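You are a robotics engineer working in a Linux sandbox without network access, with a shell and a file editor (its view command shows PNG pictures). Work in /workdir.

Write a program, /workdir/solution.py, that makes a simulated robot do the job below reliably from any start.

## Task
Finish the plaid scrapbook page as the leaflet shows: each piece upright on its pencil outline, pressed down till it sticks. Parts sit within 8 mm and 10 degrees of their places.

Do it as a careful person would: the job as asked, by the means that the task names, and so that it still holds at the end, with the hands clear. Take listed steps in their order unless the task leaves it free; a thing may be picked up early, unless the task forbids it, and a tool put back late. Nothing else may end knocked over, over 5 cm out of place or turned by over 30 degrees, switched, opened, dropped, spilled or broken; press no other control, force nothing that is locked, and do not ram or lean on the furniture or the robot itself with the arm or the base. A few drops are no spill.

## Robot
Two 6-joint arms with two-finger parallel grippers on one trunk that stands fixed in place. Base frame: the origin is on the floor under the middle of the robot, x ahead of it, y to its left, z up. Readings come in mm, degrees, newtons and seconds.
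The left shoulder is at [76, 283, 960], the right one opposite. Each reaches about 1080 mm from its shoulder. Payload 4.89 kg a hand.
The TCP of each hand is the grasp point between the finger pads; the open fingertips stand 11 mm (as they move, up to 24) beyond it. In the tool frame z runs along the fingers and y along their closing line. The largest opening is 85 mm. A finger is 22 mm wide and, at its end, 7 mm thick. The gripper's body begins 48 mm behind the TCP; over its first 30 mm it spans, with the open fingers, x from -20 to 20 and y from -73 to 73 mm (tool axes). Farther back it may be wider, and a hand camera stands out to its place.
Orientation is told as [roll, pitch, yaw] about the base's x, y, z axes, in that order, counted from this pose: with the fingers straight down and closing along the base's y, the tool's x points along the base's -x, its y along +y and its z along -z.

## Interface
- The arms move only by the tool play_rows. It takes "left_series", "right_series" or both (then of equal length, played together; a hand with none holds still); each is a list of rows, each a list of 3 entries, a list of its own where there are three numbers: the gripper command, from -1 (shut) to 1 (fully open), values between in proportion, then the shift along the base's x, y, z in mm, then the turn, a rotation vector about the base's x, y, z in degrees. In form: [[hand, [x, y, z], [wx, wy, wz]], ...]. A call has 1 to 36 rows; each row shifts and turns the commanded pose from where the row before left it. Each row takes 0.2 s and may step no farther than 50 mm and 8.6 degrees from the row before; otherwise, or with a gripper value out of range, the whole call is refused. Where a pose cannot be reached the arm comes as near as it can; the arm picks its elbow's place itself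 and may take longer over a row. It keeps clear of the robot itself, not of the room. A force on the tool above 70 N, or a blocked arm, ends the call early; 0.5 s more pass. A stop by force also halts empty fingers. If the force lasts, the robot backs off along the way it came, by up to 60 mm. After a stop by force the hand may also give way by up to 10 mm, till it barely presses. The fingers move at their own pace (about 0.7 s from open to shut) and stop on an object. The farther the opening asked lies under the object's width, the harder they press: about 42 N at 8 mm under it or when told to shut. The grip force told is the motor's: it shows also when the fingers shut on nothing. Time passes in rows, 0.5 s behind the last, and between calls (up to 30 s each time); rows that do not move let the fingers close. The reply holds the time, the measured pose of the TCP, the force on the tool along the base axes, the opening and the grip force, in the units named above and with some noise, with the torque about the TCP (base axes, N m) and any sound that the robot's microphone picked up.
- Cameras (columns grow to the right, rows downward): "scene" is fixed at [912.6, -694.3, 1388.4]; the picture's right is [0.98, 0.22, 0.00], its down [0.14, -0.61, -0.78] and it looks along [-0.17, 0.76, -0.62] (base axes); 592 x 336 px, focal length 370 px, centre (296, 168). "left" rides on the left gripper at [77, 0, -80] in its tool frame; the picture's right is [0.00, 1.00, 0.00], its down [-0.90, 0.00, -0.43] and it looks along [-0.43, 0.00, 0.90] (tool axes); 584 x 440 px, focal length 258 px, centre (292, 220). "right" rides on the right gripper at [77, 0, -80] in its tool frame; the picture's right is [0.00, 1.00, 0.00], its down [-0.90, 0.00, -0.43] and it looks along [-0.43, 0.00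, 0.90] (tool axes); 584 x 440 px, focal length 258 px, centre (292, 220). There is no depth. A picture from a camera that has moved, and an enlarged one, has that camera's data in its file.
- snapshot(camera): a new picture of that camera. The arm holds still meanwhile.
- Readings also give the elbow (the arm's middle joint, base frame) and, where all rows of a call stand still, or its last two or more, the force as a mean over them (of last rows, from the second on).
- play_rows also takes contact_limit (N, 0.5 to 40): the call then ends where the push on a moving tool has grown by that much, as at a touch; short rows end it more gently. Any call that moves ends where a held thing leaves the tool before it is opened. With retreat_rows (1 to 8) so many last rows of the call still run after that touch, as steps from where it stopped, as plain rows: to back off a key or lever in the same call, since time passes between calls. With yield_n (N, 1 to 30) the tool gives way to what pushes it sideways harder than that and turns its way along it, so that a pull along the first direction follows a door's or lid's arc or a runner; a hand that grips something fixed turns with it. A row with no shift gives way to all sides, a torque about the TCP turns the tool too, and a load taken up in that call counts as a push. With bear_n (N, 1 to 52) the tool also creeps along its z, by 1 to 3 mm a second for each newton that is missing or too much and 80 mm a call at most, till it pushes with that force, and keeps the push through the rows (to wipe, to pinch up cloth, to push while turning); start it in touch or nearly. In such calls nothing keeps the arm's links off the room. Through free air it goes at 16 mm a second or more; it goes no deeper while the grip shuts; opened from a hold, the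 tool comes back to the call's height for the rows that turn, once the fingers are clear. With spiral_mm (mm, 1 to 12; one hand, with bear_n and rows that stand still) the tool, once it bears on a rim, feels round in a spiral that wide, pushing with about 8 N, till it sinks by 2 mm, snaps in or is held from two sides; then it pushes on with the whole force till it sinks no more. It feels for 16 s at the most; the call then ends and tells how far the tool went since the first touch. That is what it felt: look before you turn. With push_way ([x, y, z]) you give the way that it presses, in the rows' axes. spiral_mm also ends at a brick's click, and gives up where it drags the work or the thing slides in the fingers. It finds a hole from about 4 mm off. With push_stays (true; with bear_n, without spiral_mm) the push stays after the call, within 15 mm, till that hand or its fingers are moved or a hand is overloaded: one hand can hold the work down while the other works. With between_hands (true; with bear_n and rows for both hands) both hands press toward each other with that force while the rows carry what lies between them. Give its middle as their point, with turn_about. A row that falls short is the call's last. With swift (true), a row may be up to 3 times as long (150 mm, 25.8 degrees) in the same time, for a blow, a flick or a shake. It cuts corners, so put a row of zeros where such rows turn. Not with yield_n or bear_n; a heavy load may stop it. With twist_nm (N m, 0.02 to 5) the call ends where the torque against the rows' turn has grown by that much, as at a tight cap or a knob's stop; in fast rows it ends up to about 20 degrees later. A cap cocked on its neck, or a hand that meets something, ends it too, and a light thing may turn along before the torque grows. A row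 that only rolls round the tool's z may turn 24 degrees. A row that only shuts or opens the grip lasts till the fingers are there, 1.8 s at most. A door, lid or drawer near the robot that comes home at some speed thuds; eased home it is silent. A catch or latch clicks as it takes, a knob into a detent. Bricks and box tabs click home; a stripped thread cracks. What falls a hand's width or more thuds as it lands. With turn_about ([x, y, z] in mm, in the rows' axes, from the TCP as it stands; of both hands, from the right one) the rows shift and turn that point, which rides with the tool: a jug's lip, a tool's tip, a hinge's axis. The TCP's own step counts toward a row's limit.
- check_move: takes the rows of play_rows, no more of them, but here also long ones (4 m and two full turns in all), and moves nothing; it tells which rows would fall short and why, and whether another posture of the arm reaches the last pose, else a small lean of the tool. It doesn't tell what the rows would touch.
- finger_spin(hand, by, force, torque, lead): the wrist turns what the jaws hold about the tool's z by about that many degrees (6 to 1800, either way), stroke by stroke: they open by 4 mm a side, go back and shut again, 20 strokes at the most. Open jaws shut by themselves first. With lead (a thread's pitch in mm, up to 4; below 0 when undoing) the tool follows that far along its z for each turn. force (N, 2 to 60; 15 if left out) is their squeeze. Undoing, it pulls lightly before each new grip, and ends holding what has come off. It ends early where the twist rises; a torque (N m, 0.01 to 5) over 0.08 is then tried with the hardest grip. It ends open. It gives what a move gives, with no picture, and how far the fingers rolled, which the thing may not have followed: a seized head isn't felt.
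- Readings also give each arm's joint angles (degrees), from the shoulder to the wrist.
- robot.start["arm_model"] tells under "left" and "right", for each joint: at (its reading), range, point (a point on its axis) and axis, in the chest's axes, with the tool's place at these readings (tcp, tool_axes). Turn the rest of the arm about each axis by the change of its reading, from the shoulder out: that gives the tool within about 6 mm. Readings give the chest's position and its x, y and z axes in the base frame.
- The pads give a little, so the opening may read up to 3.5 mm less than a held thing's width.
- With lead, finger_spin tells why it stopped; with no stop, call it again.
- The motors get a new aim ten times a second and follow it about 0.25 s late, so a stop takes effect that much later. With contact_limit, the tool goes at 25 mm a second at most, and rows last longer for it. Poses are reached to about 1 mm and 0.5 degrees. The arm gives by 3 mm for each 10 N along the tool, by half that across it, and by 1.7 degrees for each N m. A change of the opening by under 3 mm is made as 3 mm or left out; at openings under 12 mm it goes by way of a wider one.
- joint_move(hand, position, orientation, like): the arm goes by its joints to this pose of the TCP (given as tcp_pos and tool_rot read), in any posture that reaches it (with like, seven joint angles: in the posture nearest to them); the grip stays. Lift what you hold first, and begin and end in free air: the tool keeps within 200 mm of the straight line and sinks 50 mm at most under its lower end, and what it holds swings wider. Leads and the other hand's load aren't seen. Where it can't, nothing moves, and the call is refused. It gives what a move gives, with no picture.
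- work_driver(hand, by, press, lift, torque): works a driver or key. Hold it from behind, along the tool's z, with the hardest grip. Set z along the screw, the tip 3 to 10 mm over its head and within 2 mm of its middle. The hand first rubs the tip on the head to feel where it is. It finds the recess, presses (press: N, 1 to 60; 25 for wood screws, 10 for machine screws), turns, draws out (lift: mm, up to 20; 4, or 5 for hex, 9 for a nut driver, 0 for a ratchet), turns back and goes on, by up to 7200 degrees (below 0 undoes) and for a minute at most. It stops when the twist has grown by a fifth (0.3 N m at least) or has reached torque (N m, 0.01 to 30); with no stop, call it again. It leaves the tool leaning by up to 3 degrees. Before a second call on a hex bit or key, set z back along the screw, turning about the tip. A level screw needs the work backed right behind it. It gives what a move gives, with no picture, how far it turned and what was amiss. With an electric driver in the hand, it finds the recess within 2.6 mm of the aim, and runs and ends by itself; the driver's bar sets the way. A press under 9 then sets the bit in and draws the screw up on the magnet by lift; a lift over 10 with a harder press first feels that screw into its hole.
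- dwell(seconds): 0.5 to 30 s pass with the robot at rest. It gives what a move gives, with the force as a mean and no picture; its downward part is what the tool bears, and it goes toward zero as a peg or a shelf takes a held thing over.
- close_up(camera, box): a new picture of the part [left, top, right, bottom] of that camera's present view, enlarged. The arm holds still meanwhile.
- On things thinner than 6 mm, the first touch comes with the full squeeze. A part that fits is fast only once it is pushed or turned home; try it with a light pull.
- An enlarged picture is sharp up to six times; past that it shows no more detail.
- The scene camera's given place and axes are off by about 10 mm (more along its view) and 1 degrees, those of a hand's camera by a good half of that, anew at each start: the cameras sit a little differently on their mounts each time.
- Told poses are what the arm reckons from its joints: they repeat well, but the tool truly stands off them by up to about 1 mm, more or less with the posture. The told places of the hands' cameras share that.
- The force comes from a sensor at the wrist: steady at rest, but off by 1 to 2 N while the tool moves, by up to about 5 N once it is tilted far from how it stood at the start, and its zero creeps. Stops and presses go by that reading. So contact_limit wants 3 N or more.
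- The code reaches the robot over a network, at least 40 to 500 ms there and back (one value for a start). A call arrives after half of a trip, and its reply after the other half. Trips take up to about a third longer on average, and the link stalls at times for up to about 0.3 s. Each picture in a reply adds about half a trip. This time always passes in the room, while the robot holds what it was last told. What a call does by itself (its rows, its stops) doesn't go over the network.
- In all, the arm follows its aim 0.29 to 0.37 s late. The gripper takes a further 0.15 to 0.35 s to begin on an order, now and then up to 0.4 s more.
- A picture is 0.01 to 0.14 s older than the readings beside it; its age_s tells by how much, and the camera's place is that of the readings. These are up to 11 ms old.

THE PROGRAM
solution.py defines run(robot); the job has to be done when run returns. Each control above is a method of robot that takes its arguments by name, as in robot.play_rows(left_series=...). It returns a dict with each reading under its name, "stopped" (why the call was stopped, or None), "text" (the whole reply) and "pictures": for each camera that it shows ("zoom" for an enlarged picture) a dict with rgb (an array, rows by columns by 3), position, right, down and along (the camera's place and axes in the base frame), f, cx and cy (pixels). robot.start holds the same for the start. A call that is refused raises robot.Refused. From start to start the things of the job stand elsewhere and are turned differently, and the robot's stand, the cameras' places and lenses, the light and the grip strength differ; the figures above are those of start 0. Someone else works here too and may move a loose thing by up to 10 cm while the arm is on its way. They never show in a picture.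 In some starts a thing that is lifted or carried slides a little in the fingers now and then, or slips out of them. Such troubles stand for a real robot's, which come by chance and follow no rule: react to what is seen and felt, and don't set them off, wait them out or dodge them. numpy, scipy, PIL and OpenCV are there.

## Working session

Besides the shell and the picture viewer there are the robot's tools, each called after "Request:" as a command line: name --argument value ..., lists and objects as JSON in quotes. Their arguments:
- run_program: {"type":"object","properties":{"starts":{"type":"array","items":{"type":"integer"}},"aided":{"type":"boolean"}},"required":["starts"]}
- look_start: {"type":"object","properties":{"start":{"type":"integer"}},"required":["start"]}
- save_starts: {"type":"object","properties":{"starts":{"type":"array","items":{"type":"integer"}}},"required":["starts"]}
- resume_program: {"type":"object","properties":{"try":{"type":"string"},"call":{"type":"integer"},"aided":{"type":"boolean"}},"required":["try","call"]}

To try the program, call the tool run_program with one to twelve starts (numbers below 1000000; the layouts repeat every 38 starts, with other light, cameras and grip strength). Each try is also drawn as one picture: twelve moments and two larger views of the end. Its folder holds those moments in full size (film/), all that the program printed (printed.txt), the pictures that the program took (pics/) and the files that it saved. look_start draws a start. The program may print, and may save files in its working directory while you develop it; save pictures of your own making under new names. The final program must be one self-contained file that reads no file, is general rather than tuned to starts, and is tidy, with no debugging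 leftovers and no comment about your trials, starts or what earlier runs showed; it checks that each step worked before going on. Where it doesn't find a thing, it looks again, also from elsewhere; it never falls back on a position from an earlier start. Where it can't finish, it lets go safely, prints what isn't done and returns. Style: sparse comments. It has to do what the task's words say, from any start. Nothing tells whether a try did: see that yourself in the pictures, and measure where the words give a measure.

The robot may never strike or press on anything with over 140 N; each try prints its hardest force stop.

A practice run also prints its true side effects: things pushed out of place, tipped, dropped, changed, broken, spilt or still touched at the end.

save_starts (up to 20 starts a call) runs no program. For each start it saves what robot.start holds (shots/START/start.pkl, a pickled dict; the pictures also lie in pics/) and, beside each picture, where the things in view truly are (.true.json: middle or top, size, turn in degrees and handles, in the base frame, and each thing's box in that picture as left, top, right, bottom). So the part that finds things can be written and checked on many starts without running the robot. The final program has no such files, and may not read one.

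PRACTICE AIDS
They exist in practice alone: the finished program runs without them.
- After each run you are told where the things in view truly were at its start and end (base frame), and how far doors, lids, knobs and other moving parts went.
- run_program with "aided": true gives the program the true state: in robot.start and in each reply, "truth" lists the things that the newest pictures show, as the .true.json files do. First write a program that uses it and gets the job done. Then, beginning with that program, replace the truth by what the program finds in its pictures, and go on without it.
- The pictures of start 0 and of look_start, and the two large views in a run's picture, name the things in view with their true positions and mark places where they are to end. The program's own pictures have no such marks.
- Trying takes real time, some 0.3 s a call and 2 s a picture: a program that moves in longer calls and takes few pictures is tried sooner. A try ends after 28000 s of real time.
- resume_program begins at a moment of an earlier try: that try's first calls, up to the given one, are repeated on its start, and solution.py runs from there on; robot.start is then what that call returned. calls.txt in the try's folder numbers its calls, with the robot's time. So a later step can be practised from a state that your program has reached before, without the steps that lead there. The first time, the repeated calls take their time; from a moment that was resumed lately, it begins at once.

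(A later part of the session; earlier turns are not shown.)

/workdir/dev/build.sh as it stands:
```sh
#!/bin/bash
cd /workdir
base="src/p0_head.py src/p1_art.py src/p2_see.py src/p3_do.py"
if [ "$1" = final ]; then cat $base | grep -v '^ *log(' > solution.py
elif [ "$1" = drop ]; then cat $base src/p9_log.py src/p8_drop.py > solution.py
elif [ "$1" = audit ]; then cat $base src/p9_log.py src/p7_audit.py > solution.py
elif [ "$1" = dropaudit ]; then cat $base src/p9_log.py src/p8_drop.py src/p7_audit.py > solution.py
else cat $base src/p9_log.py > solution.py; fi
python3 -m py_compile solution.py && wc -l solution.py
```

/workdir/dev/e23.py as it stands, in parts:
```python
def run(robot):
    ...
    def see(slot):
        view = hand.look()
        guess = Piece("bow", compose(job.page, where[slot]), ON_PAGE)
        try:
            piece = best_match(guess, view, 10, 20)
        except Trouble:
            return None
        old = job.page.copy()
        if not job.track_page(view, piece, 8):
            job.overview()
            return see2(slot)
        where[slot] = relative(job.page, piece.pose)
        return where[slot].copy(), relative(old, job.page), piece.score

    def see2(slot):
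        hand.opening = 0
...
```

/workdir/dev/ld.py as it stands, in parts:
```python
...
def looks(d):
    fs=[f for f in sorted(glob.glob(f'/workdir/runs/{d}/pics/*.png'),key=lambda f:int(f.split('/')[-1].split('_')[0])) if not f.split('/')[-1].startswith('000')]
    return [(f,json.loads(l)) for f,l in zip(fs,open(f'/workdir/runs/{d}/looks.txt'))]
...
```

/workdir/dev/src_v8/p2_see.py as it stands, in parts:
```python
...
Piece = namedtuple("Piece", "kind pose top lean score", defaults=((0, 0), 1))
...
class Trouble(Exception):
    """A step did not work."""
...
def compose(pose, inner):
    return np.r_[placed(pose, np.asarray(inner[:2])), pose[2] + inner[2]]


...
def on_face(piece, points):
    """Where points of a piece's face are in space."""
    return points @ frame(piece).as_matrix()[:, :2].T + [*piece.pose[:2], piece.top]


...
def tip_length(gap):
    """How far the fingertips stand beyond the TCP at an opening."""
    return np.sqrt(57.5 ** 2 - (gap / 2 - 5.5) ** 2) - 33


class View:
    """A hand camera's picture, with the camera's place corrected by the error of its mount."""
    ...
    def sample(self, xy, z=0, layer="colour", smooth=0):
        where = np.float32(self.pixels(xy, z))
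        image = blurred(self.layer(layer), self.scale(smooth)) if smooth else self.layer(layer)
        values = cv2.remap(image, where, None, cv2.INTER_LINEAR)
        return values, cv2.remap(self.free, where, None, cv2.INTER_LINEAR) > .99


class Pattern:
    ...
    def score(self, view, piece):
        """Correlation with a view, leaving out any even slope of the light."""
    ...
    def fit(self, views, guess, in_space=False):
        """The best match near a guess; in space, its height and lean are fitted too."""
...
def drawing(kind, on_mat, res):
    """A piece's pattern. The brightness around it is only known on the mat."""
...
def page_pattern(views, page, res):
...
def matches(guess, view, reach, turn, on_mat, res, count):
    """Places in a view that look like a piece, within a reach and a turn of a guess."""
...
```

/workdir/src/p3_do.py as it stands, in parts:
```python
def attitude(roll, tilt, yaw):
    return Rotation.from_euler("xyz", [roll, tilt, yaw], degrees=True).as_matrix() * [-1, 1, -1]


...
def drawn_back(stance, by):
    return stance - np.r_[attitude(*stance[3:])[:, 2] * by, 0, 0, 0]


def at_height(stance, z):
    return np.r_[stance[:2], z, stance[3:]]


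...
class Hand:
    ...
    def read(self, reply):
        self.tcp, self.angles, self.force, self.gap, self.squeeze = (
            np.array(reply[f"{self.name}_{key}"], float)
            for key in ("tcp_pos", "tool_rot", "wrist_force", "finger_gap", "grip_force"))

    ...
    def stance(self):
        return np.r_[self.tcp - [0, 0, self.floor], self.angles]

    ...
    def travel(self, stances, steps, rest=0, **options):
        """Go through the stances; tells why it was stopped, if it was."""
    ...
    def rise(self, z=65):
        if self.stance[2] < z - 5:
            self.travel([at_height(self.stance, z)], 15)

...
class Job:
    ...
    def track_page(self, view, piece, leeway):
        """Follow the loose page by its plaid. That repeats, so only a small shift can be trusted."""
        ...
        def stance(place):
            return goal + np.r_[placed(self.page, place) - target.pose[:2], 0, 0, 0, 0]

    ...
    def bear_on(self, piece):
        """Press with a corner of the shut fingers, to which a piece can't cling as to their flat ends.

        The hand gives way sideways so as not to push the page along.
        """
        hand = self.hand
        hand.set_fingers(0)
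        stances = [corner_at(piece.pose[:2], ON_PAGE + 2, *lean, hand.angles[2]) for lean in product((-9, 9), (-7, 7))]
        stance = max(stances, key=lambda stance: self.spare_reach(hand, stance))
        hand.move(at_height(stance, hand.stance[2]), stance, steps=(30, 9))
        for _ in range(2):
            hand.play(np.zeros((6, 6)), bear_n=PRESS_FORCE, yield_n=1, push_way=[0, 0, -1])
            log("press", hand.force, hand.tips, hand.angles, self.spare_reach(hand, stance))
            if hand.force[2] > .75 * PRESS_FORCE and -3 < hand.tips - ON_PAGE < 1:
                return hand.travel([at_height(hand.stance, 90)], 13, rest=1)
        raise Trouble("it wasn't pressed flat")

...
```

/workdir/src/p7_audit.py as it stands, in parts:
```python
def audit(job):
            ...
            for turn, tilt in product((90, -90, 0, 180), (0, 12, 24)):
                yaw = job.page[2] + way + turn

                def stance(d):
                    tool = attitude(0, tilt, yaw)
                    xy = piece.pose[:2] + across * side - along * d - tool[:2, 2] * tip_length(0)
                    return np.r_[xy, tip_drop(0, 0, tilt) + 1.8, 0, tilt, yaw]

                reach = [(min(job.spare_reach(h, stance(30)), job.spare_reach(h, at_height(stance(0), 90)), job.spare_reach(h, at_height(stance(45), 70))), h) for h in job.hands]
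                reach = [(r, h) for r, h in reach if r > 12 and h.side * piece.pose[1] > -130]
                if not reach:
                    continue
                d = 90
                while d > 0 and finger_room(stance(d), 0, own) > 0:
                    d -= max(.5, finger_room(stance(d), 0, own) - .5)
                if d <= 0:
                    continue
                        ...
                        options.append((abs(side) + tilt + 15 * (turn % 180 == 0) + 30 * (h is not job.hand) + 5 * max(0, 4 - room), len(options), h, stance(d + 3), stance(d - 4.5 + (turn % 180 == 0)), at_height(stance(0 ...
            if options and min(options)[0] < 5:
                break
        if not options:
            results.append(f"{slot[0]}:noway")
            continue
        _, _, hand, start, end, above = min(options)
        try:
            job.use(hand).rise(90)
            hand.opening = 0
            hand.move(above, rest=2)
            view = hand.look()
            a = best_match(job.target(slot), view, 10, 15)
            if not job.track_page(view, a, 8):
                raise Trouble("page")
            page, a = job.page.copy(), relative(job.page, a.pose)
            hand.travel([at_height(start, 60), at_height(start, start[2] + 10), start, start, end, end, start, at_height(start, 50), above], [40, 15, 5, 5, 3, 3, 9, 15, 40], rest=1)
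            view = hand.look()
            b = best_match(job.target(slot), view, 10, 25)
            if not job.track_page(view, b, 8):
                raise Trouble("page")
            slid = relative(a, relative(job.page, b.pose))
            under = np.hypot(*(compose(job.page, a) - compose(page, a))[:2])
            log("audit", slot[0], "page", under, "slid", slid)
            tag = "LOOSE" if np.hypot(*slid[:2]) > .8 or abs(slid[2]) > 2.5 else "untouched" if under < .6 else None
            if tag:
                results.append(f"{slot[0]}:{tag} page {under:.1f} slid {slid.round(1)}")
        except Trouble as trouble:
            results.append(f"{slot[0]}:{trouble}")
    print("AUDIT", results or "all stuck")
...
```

```bash
cd /workdir; grep -nE "stayed|audit|TROUBLE|# press" runs/069_start507/log.txt | cut -c1-150 | head -90; grep -n -B12 "TROUBLE banner" runs/069_start507/log.txt | cut -c1-150; grep -n -B6 -A3 "audit bow" runs/069_start507/log.txt | cut -c1-150; cat dev/tile.py
```

```text
29:# press [ 0.4  2.  24.5] 4.01 [-9.7 -6.3 50.5] 281.66
32:# stayed tree snapshot 0.84 [-0.   0.3 -0. ]
43:# press [-0.3  0.6 23.7] 3.96 [-9.9 -6.7 41.4] 216.47
46:# stayed wreath snapshot 0.85 [-0.1  0.2  0. ]
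57:# press [ 1.   0.2 23.7] 3.61 [-9.4 -6.4 44.4] 66.48
60:# stayed bell 0.93 [-0.  -0.1  0. ]
71:# press [ 0.2  0.9 22.7] 3.97 [-9.3 -6.7 44.7] 119.74
74:# stayed striped ornament 0.96 [ 0.  -0.1 -0.1]
85:# press [ 0.2  1.6 24.4] 3.61 [-9.7 -6.3 44.7] 163.95
88:# stayed bauble 0.95 [-0.1  0.  -0.2]
99:# press [-1.1  0.1 23.6] 3.62 [-9.7 -7.1 44.9] 156.16
102:# stayed bow 0.95 [-0.2  0.1 -0.2]
113:# press [-0.3  1.7 24.5] 3.45 [-10.   -6.8  44.9] 114.6
116:# stayed bow 0.95 [-0.1  0.  -0.1]
127:# press [ 0.9  0.7 24.7] 3.63 [-9.2 -6.3 44. ] 147.32
130:# stayed bow 0.96 [0.  0.2 0.1]
141:# press [ 0.3 -1.1 23.3] 4.05 [ -9.7   6.9 136.3] 247.06
143:# press [ 0.  -0.5 22.8] 4.0 [ -9.6   6.5 136.4] 247.15
145:# press [ 0.2  0.  23.5] 3.94 [ -9.5   6.2 136.4] 247.15
147:# press [ 0.3 -0.1 23.5] 3.92 [ -9.6   6.3 136.4] 247.15
149:# TROUBLE banner it doesn't stick
160:# press [ 0.4  1.9 25.5] 3.88 [  9.4  -6.6 -45.2] 250.02
163:# stayed banner 0.85 [ 1.  -0.5 -0.1]
184:# press [ 0.5 -0.2 23.8] 3.68 [ -9.2   6.7 135.4] 289.14
186:# press [ 1.1 -0.4 24.1] 3.58 [-10.1   6.6 135.3] 289.19
188:# press [ 0.4 -0.6 24.7] 3.74 [ -9.7   7.  135.3] 289.19
190:# press [ 0.9  0.2 24. ] 3.78 [ -9.    6.8 135.5] 289.17
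192:# TROUBLE letter L it doesn't stick
203:# press [-0.1  0.7 23.2] 3.61 [-9.8 -7.2 45. ] 247.49
206:# stayed letter L 0.97 [ 1.  -0.1 -0.2]
228:# press [-0.5 -0.7 24.4] 3.69 [  9.7  -6.6 -44.6] 283.4
231:# stayed letter Y 0.92 [-0.1  0.1  0.2]
242:# press [-0.2 -1.4 24.3] 3.57 [  9.3  -6.8 -45.1] 293.81
245:# stayed letter U 0.93 [-0.2  0.1  0.1]
256:# press [ 1.9 -1.1 24.6] 3.59 [  9.8  -6.6 -44.5] 297.2
259:# stayed letter J 0.96 [0.  0.2 0.1]
270:# press [-0.9 -1.5 23.7] 3.9 [  9.4  -6.5 -41.5] 363.98
273:# stayed tag 0.83 [-0.1  0.2  0. ]
284:# press [ 0.7  0.9 23.1] 3.74 [-9.1 -6.2 44.9] 339.8
287:# stayed disc 0.94 [-0.1  0.1 -0. ]
298:# press [ 0.6  0.  25. ] 3.68 [-9.5 -6.7 44. ] 301.98
301:# stayed disc 0.94 [ 0.  -0.   0.2]
323:# audit tree snapshot page 5.69 slid [-0.2  0.3 -0.3]
328:# audit wreath snapshot page 3.7 slid [-0.1  0.  -0. ]
333:# audit bell page 1.91 slid [-0.   0.1 -0. ]
338:# audit striped ornament page 4.27 slid [-0.   0.1 -0.3]
343:# audit bauble page 0.82 slid [-0.  -0.   0.2]
348:# audit bow page 1.06 slid [0.1 0.2 0.1]
353:# audit bow page 5.4 slid [ 4.4 -4.3 -0.2]
358:# audit bow page 0.13 slid [ 0.  -0.2  0.1]
363:# audit banner page 4.41 slid [ 0.1 -0.1  0.1]
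368:# audit letter Y page 3.39 slid [ 0.   0.  -0.3]
373:# audit letter L page 3.52 slid [-0.1  0.1 -0. ]
378:# audit letter U page 3.85 slid [ 0.1 -0.1 -0.1]
383:# audit letter J page 3.04 slid [-0.1  0.2 -0. ]
388:# audit tag page 4.93 slid [-0.   0.1 -0. ]
393:# audit disc page 4.0 slid [ 0.1 -0.1  0.2]
398:# audit disc page 4.5 slid [-0.2  0.2  0.1]
137-# down 1.41 [ 1.  -0.5  0.7] False
138-# look 52
139-# page 0.94 [0.4 0.  0.1]
140-# lying 0.84 [ 0.1 -0.4 -0.2]
141-# press [ 0.3 -1.1 23.3] 4.05 [ -9.7   6.9 136.3] 247.06
142-# look 53
143-# press [ 0.  -0.5 22.8] 4.0 [ -9.6   6.5 136.4] 247.15
144-# look 54
145-# press [ 0.2  0.  23.5] 3.94 [ -9.5   6.2 136.4] 247.15
146-# look 55
147-# press [ 0.3 -0.1 23.5] 3.92 [ -9.6   6.3 136.4] 247.15
148-# look 56
149:# TROUBLE banner it doesn't stick
342-# page 0.95 [0.2 0.8 0.1]
343-# audit bauble page 0.82 slid [-0.  -0.   0.2]
344-# look 117
345-# page 0.92 [-0.7 -0.3  0. ]
346-# look 118
347-# page 0.92 [-1.  -0.1  0.1]
348:# audit bow page 1.06 slid [0.1 0.2 0.1]
349-# look 119
350-# page 0.96 [ 0.7 -0.6  0.1]
351-# look 120
352-# page 0.64 [-4.6 -1.6 -0.9]
353:# audit bow page 5.4 slid [ 4.4 -4.3 -0.2]
354-# look 121
355-# page 0.84 [ 4.8 -3.4 -0. ]
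356-# look 122
357-# page 0.95 [-0.1 -0.  -0. ]
358:# audit bow page 0.13 slid [ 0.  -0.2  0.1]
359-# look 123
360-# page 0.95 [ 0.6 -0.8  0.1]
361-# look 124
import sys, cv2, numpy as np, glob
d=sys.argv[1]; nums=sys.argv[2:]
ims=[]
for n in nums:
    f=sorted(glob.glob(f'/workdir/runs/{d}/pics/{int(n):03d}_*.png'))[0]
    im=cv2.imread(f); im=cv2.resize(im,(584,440)); cv2.putText(im,f.split('/')[-1],(5,20),0,.6,(0,255,255),2); ims.append(im)
while len(ims)%3: ims.append(ims[0]*0)
cv2.imwrite('/workdir/pics/tile.png',np.vstack([np.hstack(ims[i:i+3]) for i in range(0,len(ims),3)]))
```

```bash
cd /workdir; python3 dev/tile.py 069_start507 53 56 119 120 121 122
```

```text
Traceback (most recent call last):
  File "/workdir/dev/tile.py", line 5, in <module>
    f=sorted(glob.glob(f'/workdir/runs/{d}/pics/{int(n):03d}_*.png'))[0]
      ~~~~~~~~~~~~~~~~~~~~~~~~~~~~~~~~~~~~~~~~~~~~~~~~~~~~~~~~~~~~~~~^^^
IndexError: list index out of range
```

View /workdir/pics/tile.png

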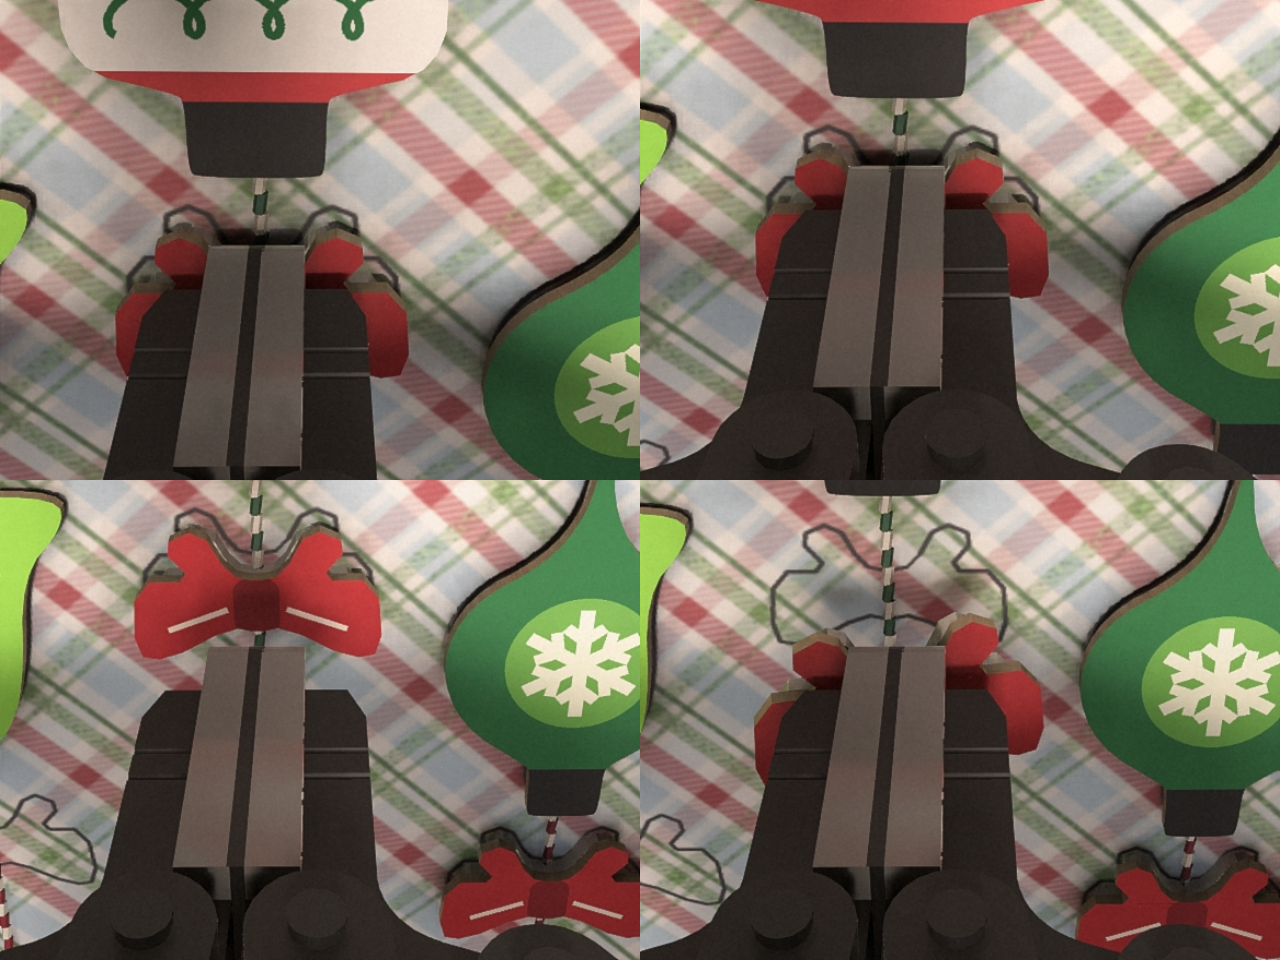

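```bash
cd /workdir; ls runs/069_start507/pics | head -70 | tr '\n' ' '; ls runs/069_start507/pics | wc -l; ls runs/069_start507
```

```text
000_left.json 000_left.png 000_right.json 000_right.png 000_scene.json 000_scene.png 004_right.json 004_right.png 006_right.json 006_right.png 009_right.json 009_right.png 011_right.json 011_right.png 014_right.json 014_right.png 016_right.json 016_right.png 019_right.json 019_right.png 021_right.json 021_right.png 029_left.json 029_left.png 032_left.json 032_left.png 034_left.json 034_left.png 037_left.json 037_left.png 039_left.json 039_left.png 042_left.json 042_left.png 044_left.json 044_left.png 051_left.json 051_left.png 055_right.json 055_right.png 059_left.json 059_left.png 065_left.json 065_left.png 071_left.json 071_left.png 077_left.json 077_left.png 080_left.json 080_left.png 086_left.json 086_left.png 091_left.json 091_left.png 097_left.json 097_left.png 100_left.json 100_left.png 106_left.json 106_left.png 111_left.json 111_left.png 117_left.json 117_left.png 119_left.json 119_left.png 125_left.json 125_left.png 131_left.json 131_left.png 282
calls.txt
film
film.png
log.txt
looks.txt
pics
printed.txt
solution.py
```

```bash
cd /workdir; cat > dev/looks.py <<'EOF'
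import sys, cv2, numpy as np, glob
d=sys.argv[1]; nums=sys.argv[2:]
files=[f for f in sorted(glob.glob(f'/workdir/runs/{d}/pics/*.png'), key=lambda f:int(f.split('/')[-1].split('_')[0])) if '/000_' not in f]
ims=[]
for n in nums:
    f=files[int(n)-1]
    im=cv2.imread(f); im=cv2.resize(im,(584,440)); cv2.putText(im,f'look {n} '+f.split('/')[-1],(5,20),0,.6,(0,255,255),2); ims.append(im)
while len(ims)%3: ims.append(ims[0]*0)
cv2.imwrite('/workdir/pics/tile.png',np.vstack([np.hstack(ims[i:i+3]) for i in range(0,len(ims),3)]))
EOF
python3 dev/looks.py 069_start507 53 56 119 120 121 122
```

```text
(no output)
```

View /workdir/pics/tile.png

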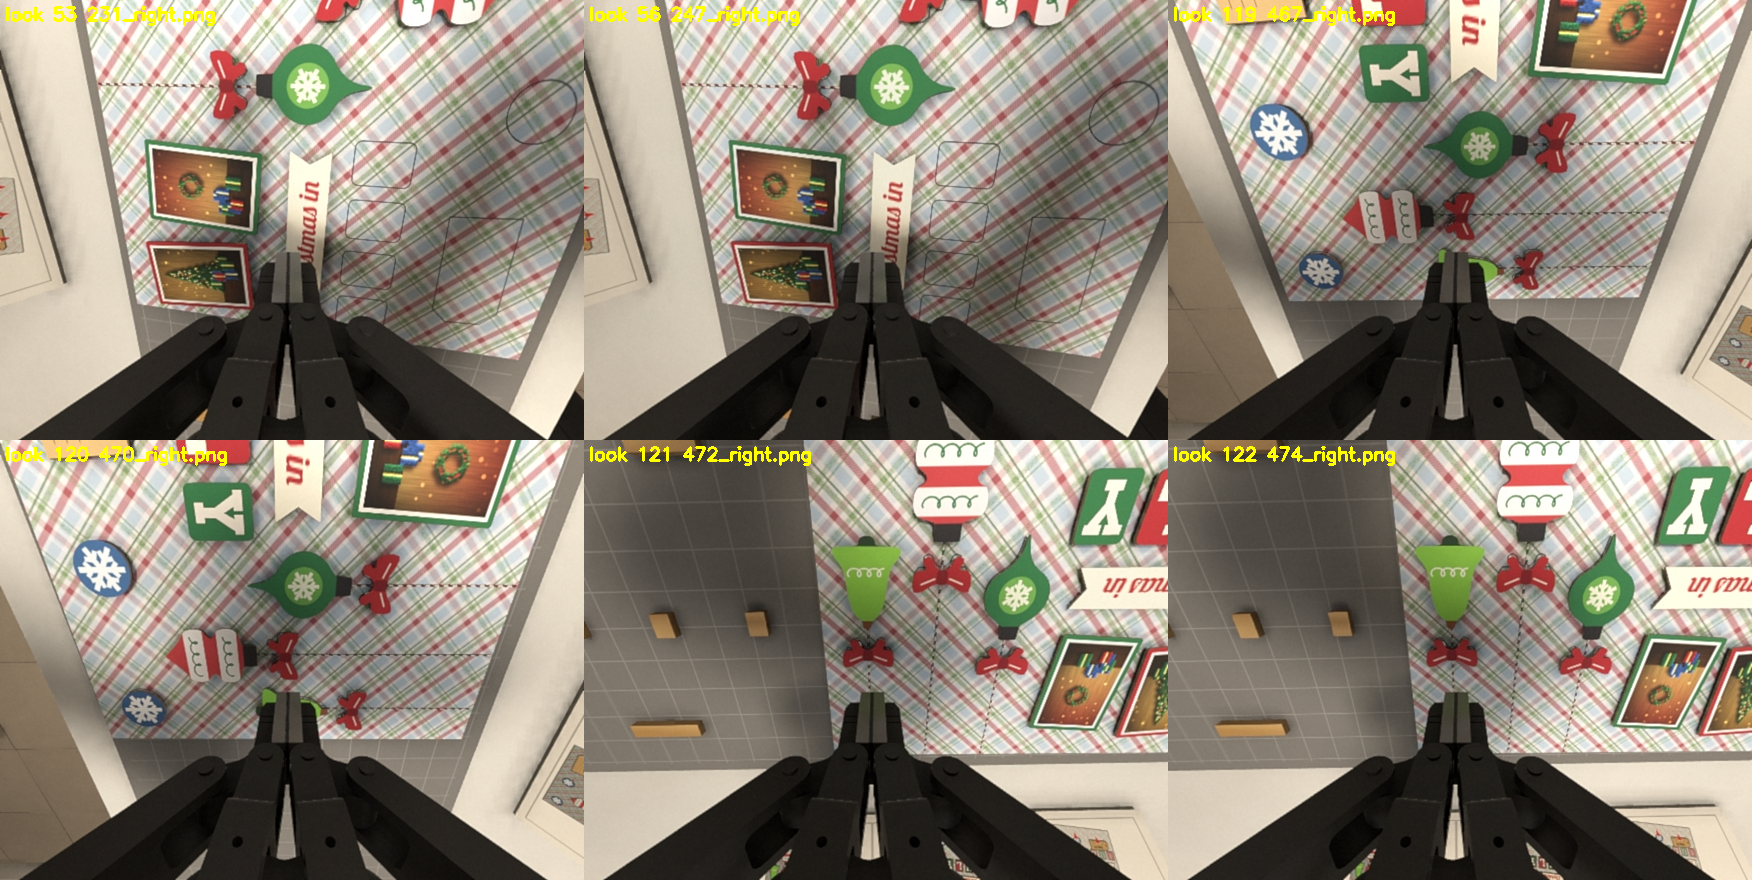

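```bash
cd /workdir; sed -n '40p;44p;53p;54p;67,70p' runs/069_start507/looks.txt | cut -c1-170; sed -n 175,192p runs/069_start507/log.txt | cut -c1-120; python3 dev/looks.py 069_start507 49 66 67 68 69 70
```

```text
{"n": 40, "hand": "left", "tcp": [742.3, -17.5, 806.8], "angles": [0.0, 0.1, 44.8], "gap": 41.7, "mount": [7.514806771367223, -3.0314669990282215, -2.388042933220472, 0.2
{"n": 44, "hand": "left", "tcp": [733.2, -98.2, 811.5], "angles": [0.1, 0.1, 44.9], "gap": 41.7, "mount": [7.514806771367223, -3.0314669990282215, -2.388042933220472, 0.2
{"n": 53, "hand": "right", "tcp": [638.1, 8.2, 825.0], "angles": [-8.9, 6.9, 136.4], "gap": 0.0, "mount": [1.2411892510981055, 1.159176239744006, -4.402606312537031, 0.16
{"n": 54, "hand": "right", "tcp": [639.6, 7.1, 825.2], "angles": [-8.9, 6.5, 136.4], "gap": 0.0, "mount": [1.2411892510981055, 1.159176239744006, -4.402606312537031, 0.16
{"n": 67, "hand": "right", "tcp": [614.2, -30.8, 781.0], "angles": [-0.2, 15.3, 135.1], "gap": 37.8, "mount": [1.2411892510981055, 1.159176239744006, -4.402606312537031, 
{"n": 68, "hand": "right", "tcp": [614.2, -31.0, 807.5], "angles": [0.1, 15.0, 135.1], "gap": 42.1, "mount": [1.2411892510981055, 1.159176239744006, -4.402606312537031, 0
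{"n": 69, "hand": "right", "tcp": [621.2, -38.1, 825.4], "angles": [-8.6, 6.6, 135.4], "gap": 0.0, "mount": [1.2411892510981055, 1.159176239744006, -4.402606312537031, 0.
{"n": 70, "hand": "right", "tcp": [621.3, -37.5, 824.9], "angles": [-9.4, 6.6, 135.3], "gap": 0.0, "mount": [1.2411892510981055, 1.159176239744006, -4.402606312537031, 0.
# letter L right (0, 0, 90, 38.0, 0, 15, 4.0, 0) 54.0 seen 0.96 [397.7  20.8   0. ] [-0.7  2.1 -0.4]
# grip 37.8 17.8 low 0.55 [1.6 0.2 0.7] 0
# look 67
# page 0.95 [ 0.4  0.1 -0.3]
# held 0.94 [ 0.   0.4 -0.2]
# down 1.08 [ 0.7 -0.2  0.7] False
# look 68
# page 0.93 [ 0.1 -0.2 -0. ]
# lying 0.95 [-0.2  0.2  0.1]
# press [ 0.5 -0.2 23.8] 3.68 [ -9.2   6.7 135.4] 289.14
# look 69
# press [ 1.1 -0.4 24.1] 3.58 [-10.1   6.6 135.3] 289.19
# look 70
# press [ 0.4 -0.6 24.7] 3.74 [ -9.7   7.  135.3] 289.19
# look 71
# press [ 0.9  0.2 24. ] 3.78 [ -9.    6.8 135.5] 289.17
# look 72
# TROUBLE letter L it doesn't stick
```

View /workdir/pics/tile.png

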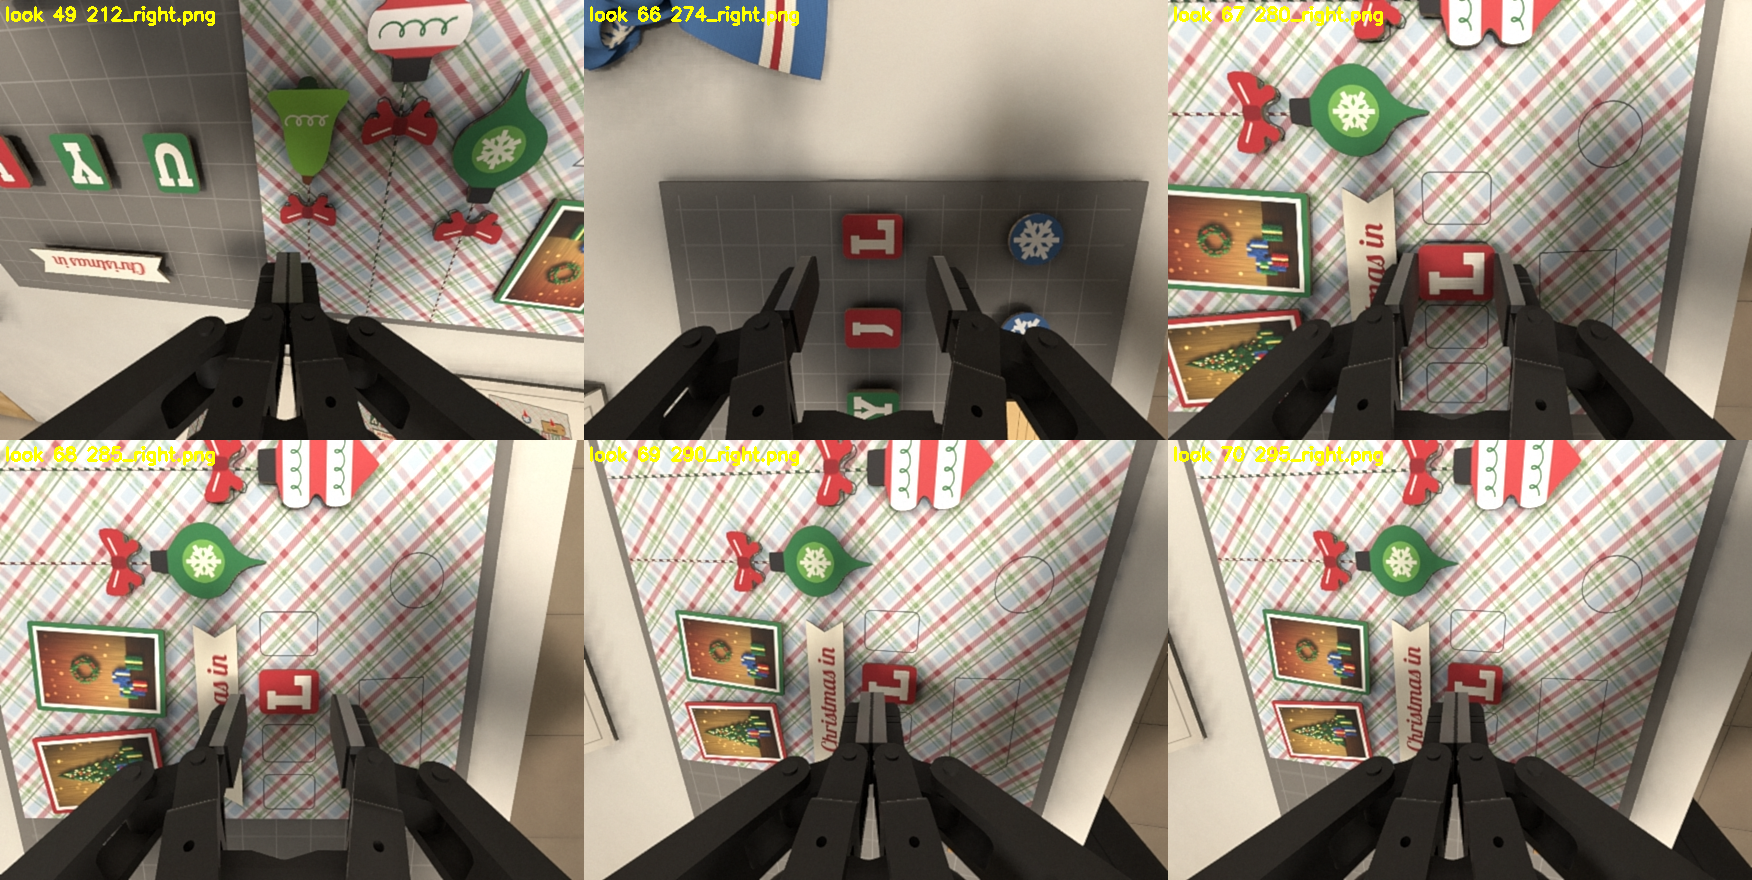

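```bash
cd /workdir; cat dev/ld.py | head -40; cat > dev/t22.py <<'EOF'
import sys, json, glob, numpy as np, cv2
src=''.join(open(f'/workdir/src/{n}.py').read() for n in ('p0_head','p1_art','p2_see','p3_do'))
exec(src)
log=lambda *a:None
def load(d,n):
    files=[f for f in sorted(glob.glob(f'/workdir/runs/{d}/pics/*.png'), key=lambda f:int(f.split('/')[-1].split('_')[0])) if '/000_' not in f]
    L=[json.loads(l) for l in open(f'/workdir/runs/{d}/looks.txt')][n-1]
    f=files[n-1]; j=json.load(open(f[:-3]+'json'))
    pic={k:np.array(v) if isinstance(v,list) else v for k,v in j.items()}
    pic['rgb']=cv2.imread(f)[...,::-1].copy()
    return View(pic,np.array(L['tcp']),attitude(*L['angles']),L['gap'],np.array(L['mount']),L['floor']),L
if __name__=='__main__':
    for n,kind in (53,'banner'),(69,'letter L'):
        v,L=load('069_start507',n)
        tool=attitude(*L['angles'])
        xy=(np.array(L['tcp'])-tool@(np.sign(tool[2])*[9.7,5,tip_length(0)]))[:2]
        g=Piece(kind,np.r_[xy,-45],5)
        pat=drawing(kind,False,1)
        pts=on_face(g,pat.points); _,seen=v.sample(pts[...,:2],pts[...,2:])
        print(kind,(pat.weights[...,0]*seen).sum(),pat.weights[...,0].sum(),pat.score(v,g),pat.fit([v],g), matches(g,v,(12,12),20,False,1.5,2))
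EOF
python3 dev/t22.py
```

```text
import sys, json, glob, cv2, numpy as np
sys.path.insert(0,'/workdir/dev')
src=''.join(open(f'/workdir/src/{n}.py').read() for n in ('p0_head','p1_art','p2_see','p3_do'))
exec(compile(src,'sol','exec'))
np.set_printoptions(suppress=True,precision=2,linewidth=200,legacy="1.25")
def load(d,n,gap,floor=747.5,mount=np.zeros(6)):
    f=sorted(glob.glob(f'/workdir/runs/{d}/pics/{int(n):03d}_*.png'))[0]
    p={k:np.array(v) if isinstance(v,list) else v for k,v in json.load(open(f[:-4]+'.json')).items()}
    p['rgb']=cv2.imread(f)[...,::-1].copy()
    cam=np.array([[0,1,0],[-.9027,0,-.4303],[-.4303,0,.9027]]).T
    tool=np.array([p['right'],p['down'],p['along']]).T@cam.T
    tcp=p['position']-tool@[77,0,-80]
    v=View(p,tcp,tool,gap,mount,floor); v.tcp=tcp-[0,0,floor]; v.tool=tool
    return v
def page_of(bx,by): return np.r_[np.array([bx,by])-spin(-45)@[300,110],-45]
def looks(d):
    fs=[f for f in sorted(glob.glob(f'/workdir/runs/{d}/pics/*.png'),key=lambda f:int(f.split('/')[-1].split('_')[0])) if not f.split('/')[-1].startswith('000')]
    return [(f,json.loads(l)) for f,l in zip(fs,open(f'/workdir/runs/{d}/looks.txt'))]
def view_of(f,m):
    p={k:np.array(v) if isinstance(v,list) else v for k,v in json.load(open(f[:-4]+'.json')).items()}
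    p['rgb']=cv2.imread(f)[...,::-1].copy()
    v=View(p,np.array(m['tcp']),attitude(*m['angles']),m['gap'],np.array(m['mount']),m['floor']); v.m=m; v.f=f
    return v
def topdown(v,pose,half,res,z=0):
    pts=placed(pose,grid(half[0],half[1],res))[::-1]
    return cv2.remap(v.picture['rgb'],np.float32(v.pixels(pts,z)),None,cv2.INTER_LINEAR)
def sheet(ims,cols,name):
    ims=list(ims)
    while len(ims)%cols: ims.append(ims[0]*0)
    cv2.imwrite(f'/workdir/pics/{name}.png',np.vstack([np.hstack(ims[i:i+cols]) for i in range(0,len(ims),cols)])[...,::-1])
banner 1851.0 3845.0 0 Piece(kind='banner', pose=array([632.45610196,  11.93110114, -45.        ]), top=np.float64(5.0), lean=array([0., 0.]), score=np.float64(0.0)) [Piece(kind='banner', pose=array([635.63808248,  12.99176131, -45.        ]), top=np.float64(5.0), lean=array([0., 0.]), score=np.float64(0.0)), Piece(kind='banner', pose=array([645.11397428,   2.92533145, -45.03019734]), top=np.float64(5.0), lean=array([0., 0.]), score=np.float64(0.41594900065398765))]
letter L 640.0 1469.0 0 Piece(kind='letter L', pose=array([615.43491253, -34.26814145, -45.        ]), top=np.float64(5.0), lean=array([0., 0.]), score=np.float64(0.0)) [Piece(kind='letter L', pose=array([618.61689305, -33.20748128, -45.        ]), top=np.float64(5.0), lean=array([0., 0.]), score=np.float64(0.0)), Piece(kind='letter L', pose=array([609.0709515 , -46.99606351, -35.        ]), top=np.float64(5.0), lean=array([0., 0.]), score=np.float64(0.0))]
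```

```bash
cd /workdir; python3 - <<'EOF'
p='src/p3_do.py'
s=open(p).read()
s=s.replace("return hand.travel([at_height(hand.stance, 90)], 13, rest=1)","return hand.travel([drawn_back(hand.stance, 110)], 14, rest=1)")
open(p,'w').write(s)
p='src/p7_audit.py'
s=open(p).read()
s=s.replace('''            if not job.track_page(view, b, 8):
                raise Trouble("page")
''','''            old = job.page.copy()
            fits = []
            for shift in (0, 0), (b.pose - compose(page, a))[:2]:
                job.page = old + np.r_[shift, 0]
                job.track_page(view, b, 8)
                fits.append((hand.page_pattern.score(view, Piece("page", job.page, 0)), len(fits), job.page.copy()))
            job.page = max(fits)[2]
''')
s=s.replace("at_height(stance(0), 90)","at_height(stance(0), 125)").replace("rise(90)","rise(100)")
open(p,'w').write(s)
EOF
dev/build.sh audit
```

```text
1278 solution.py
```

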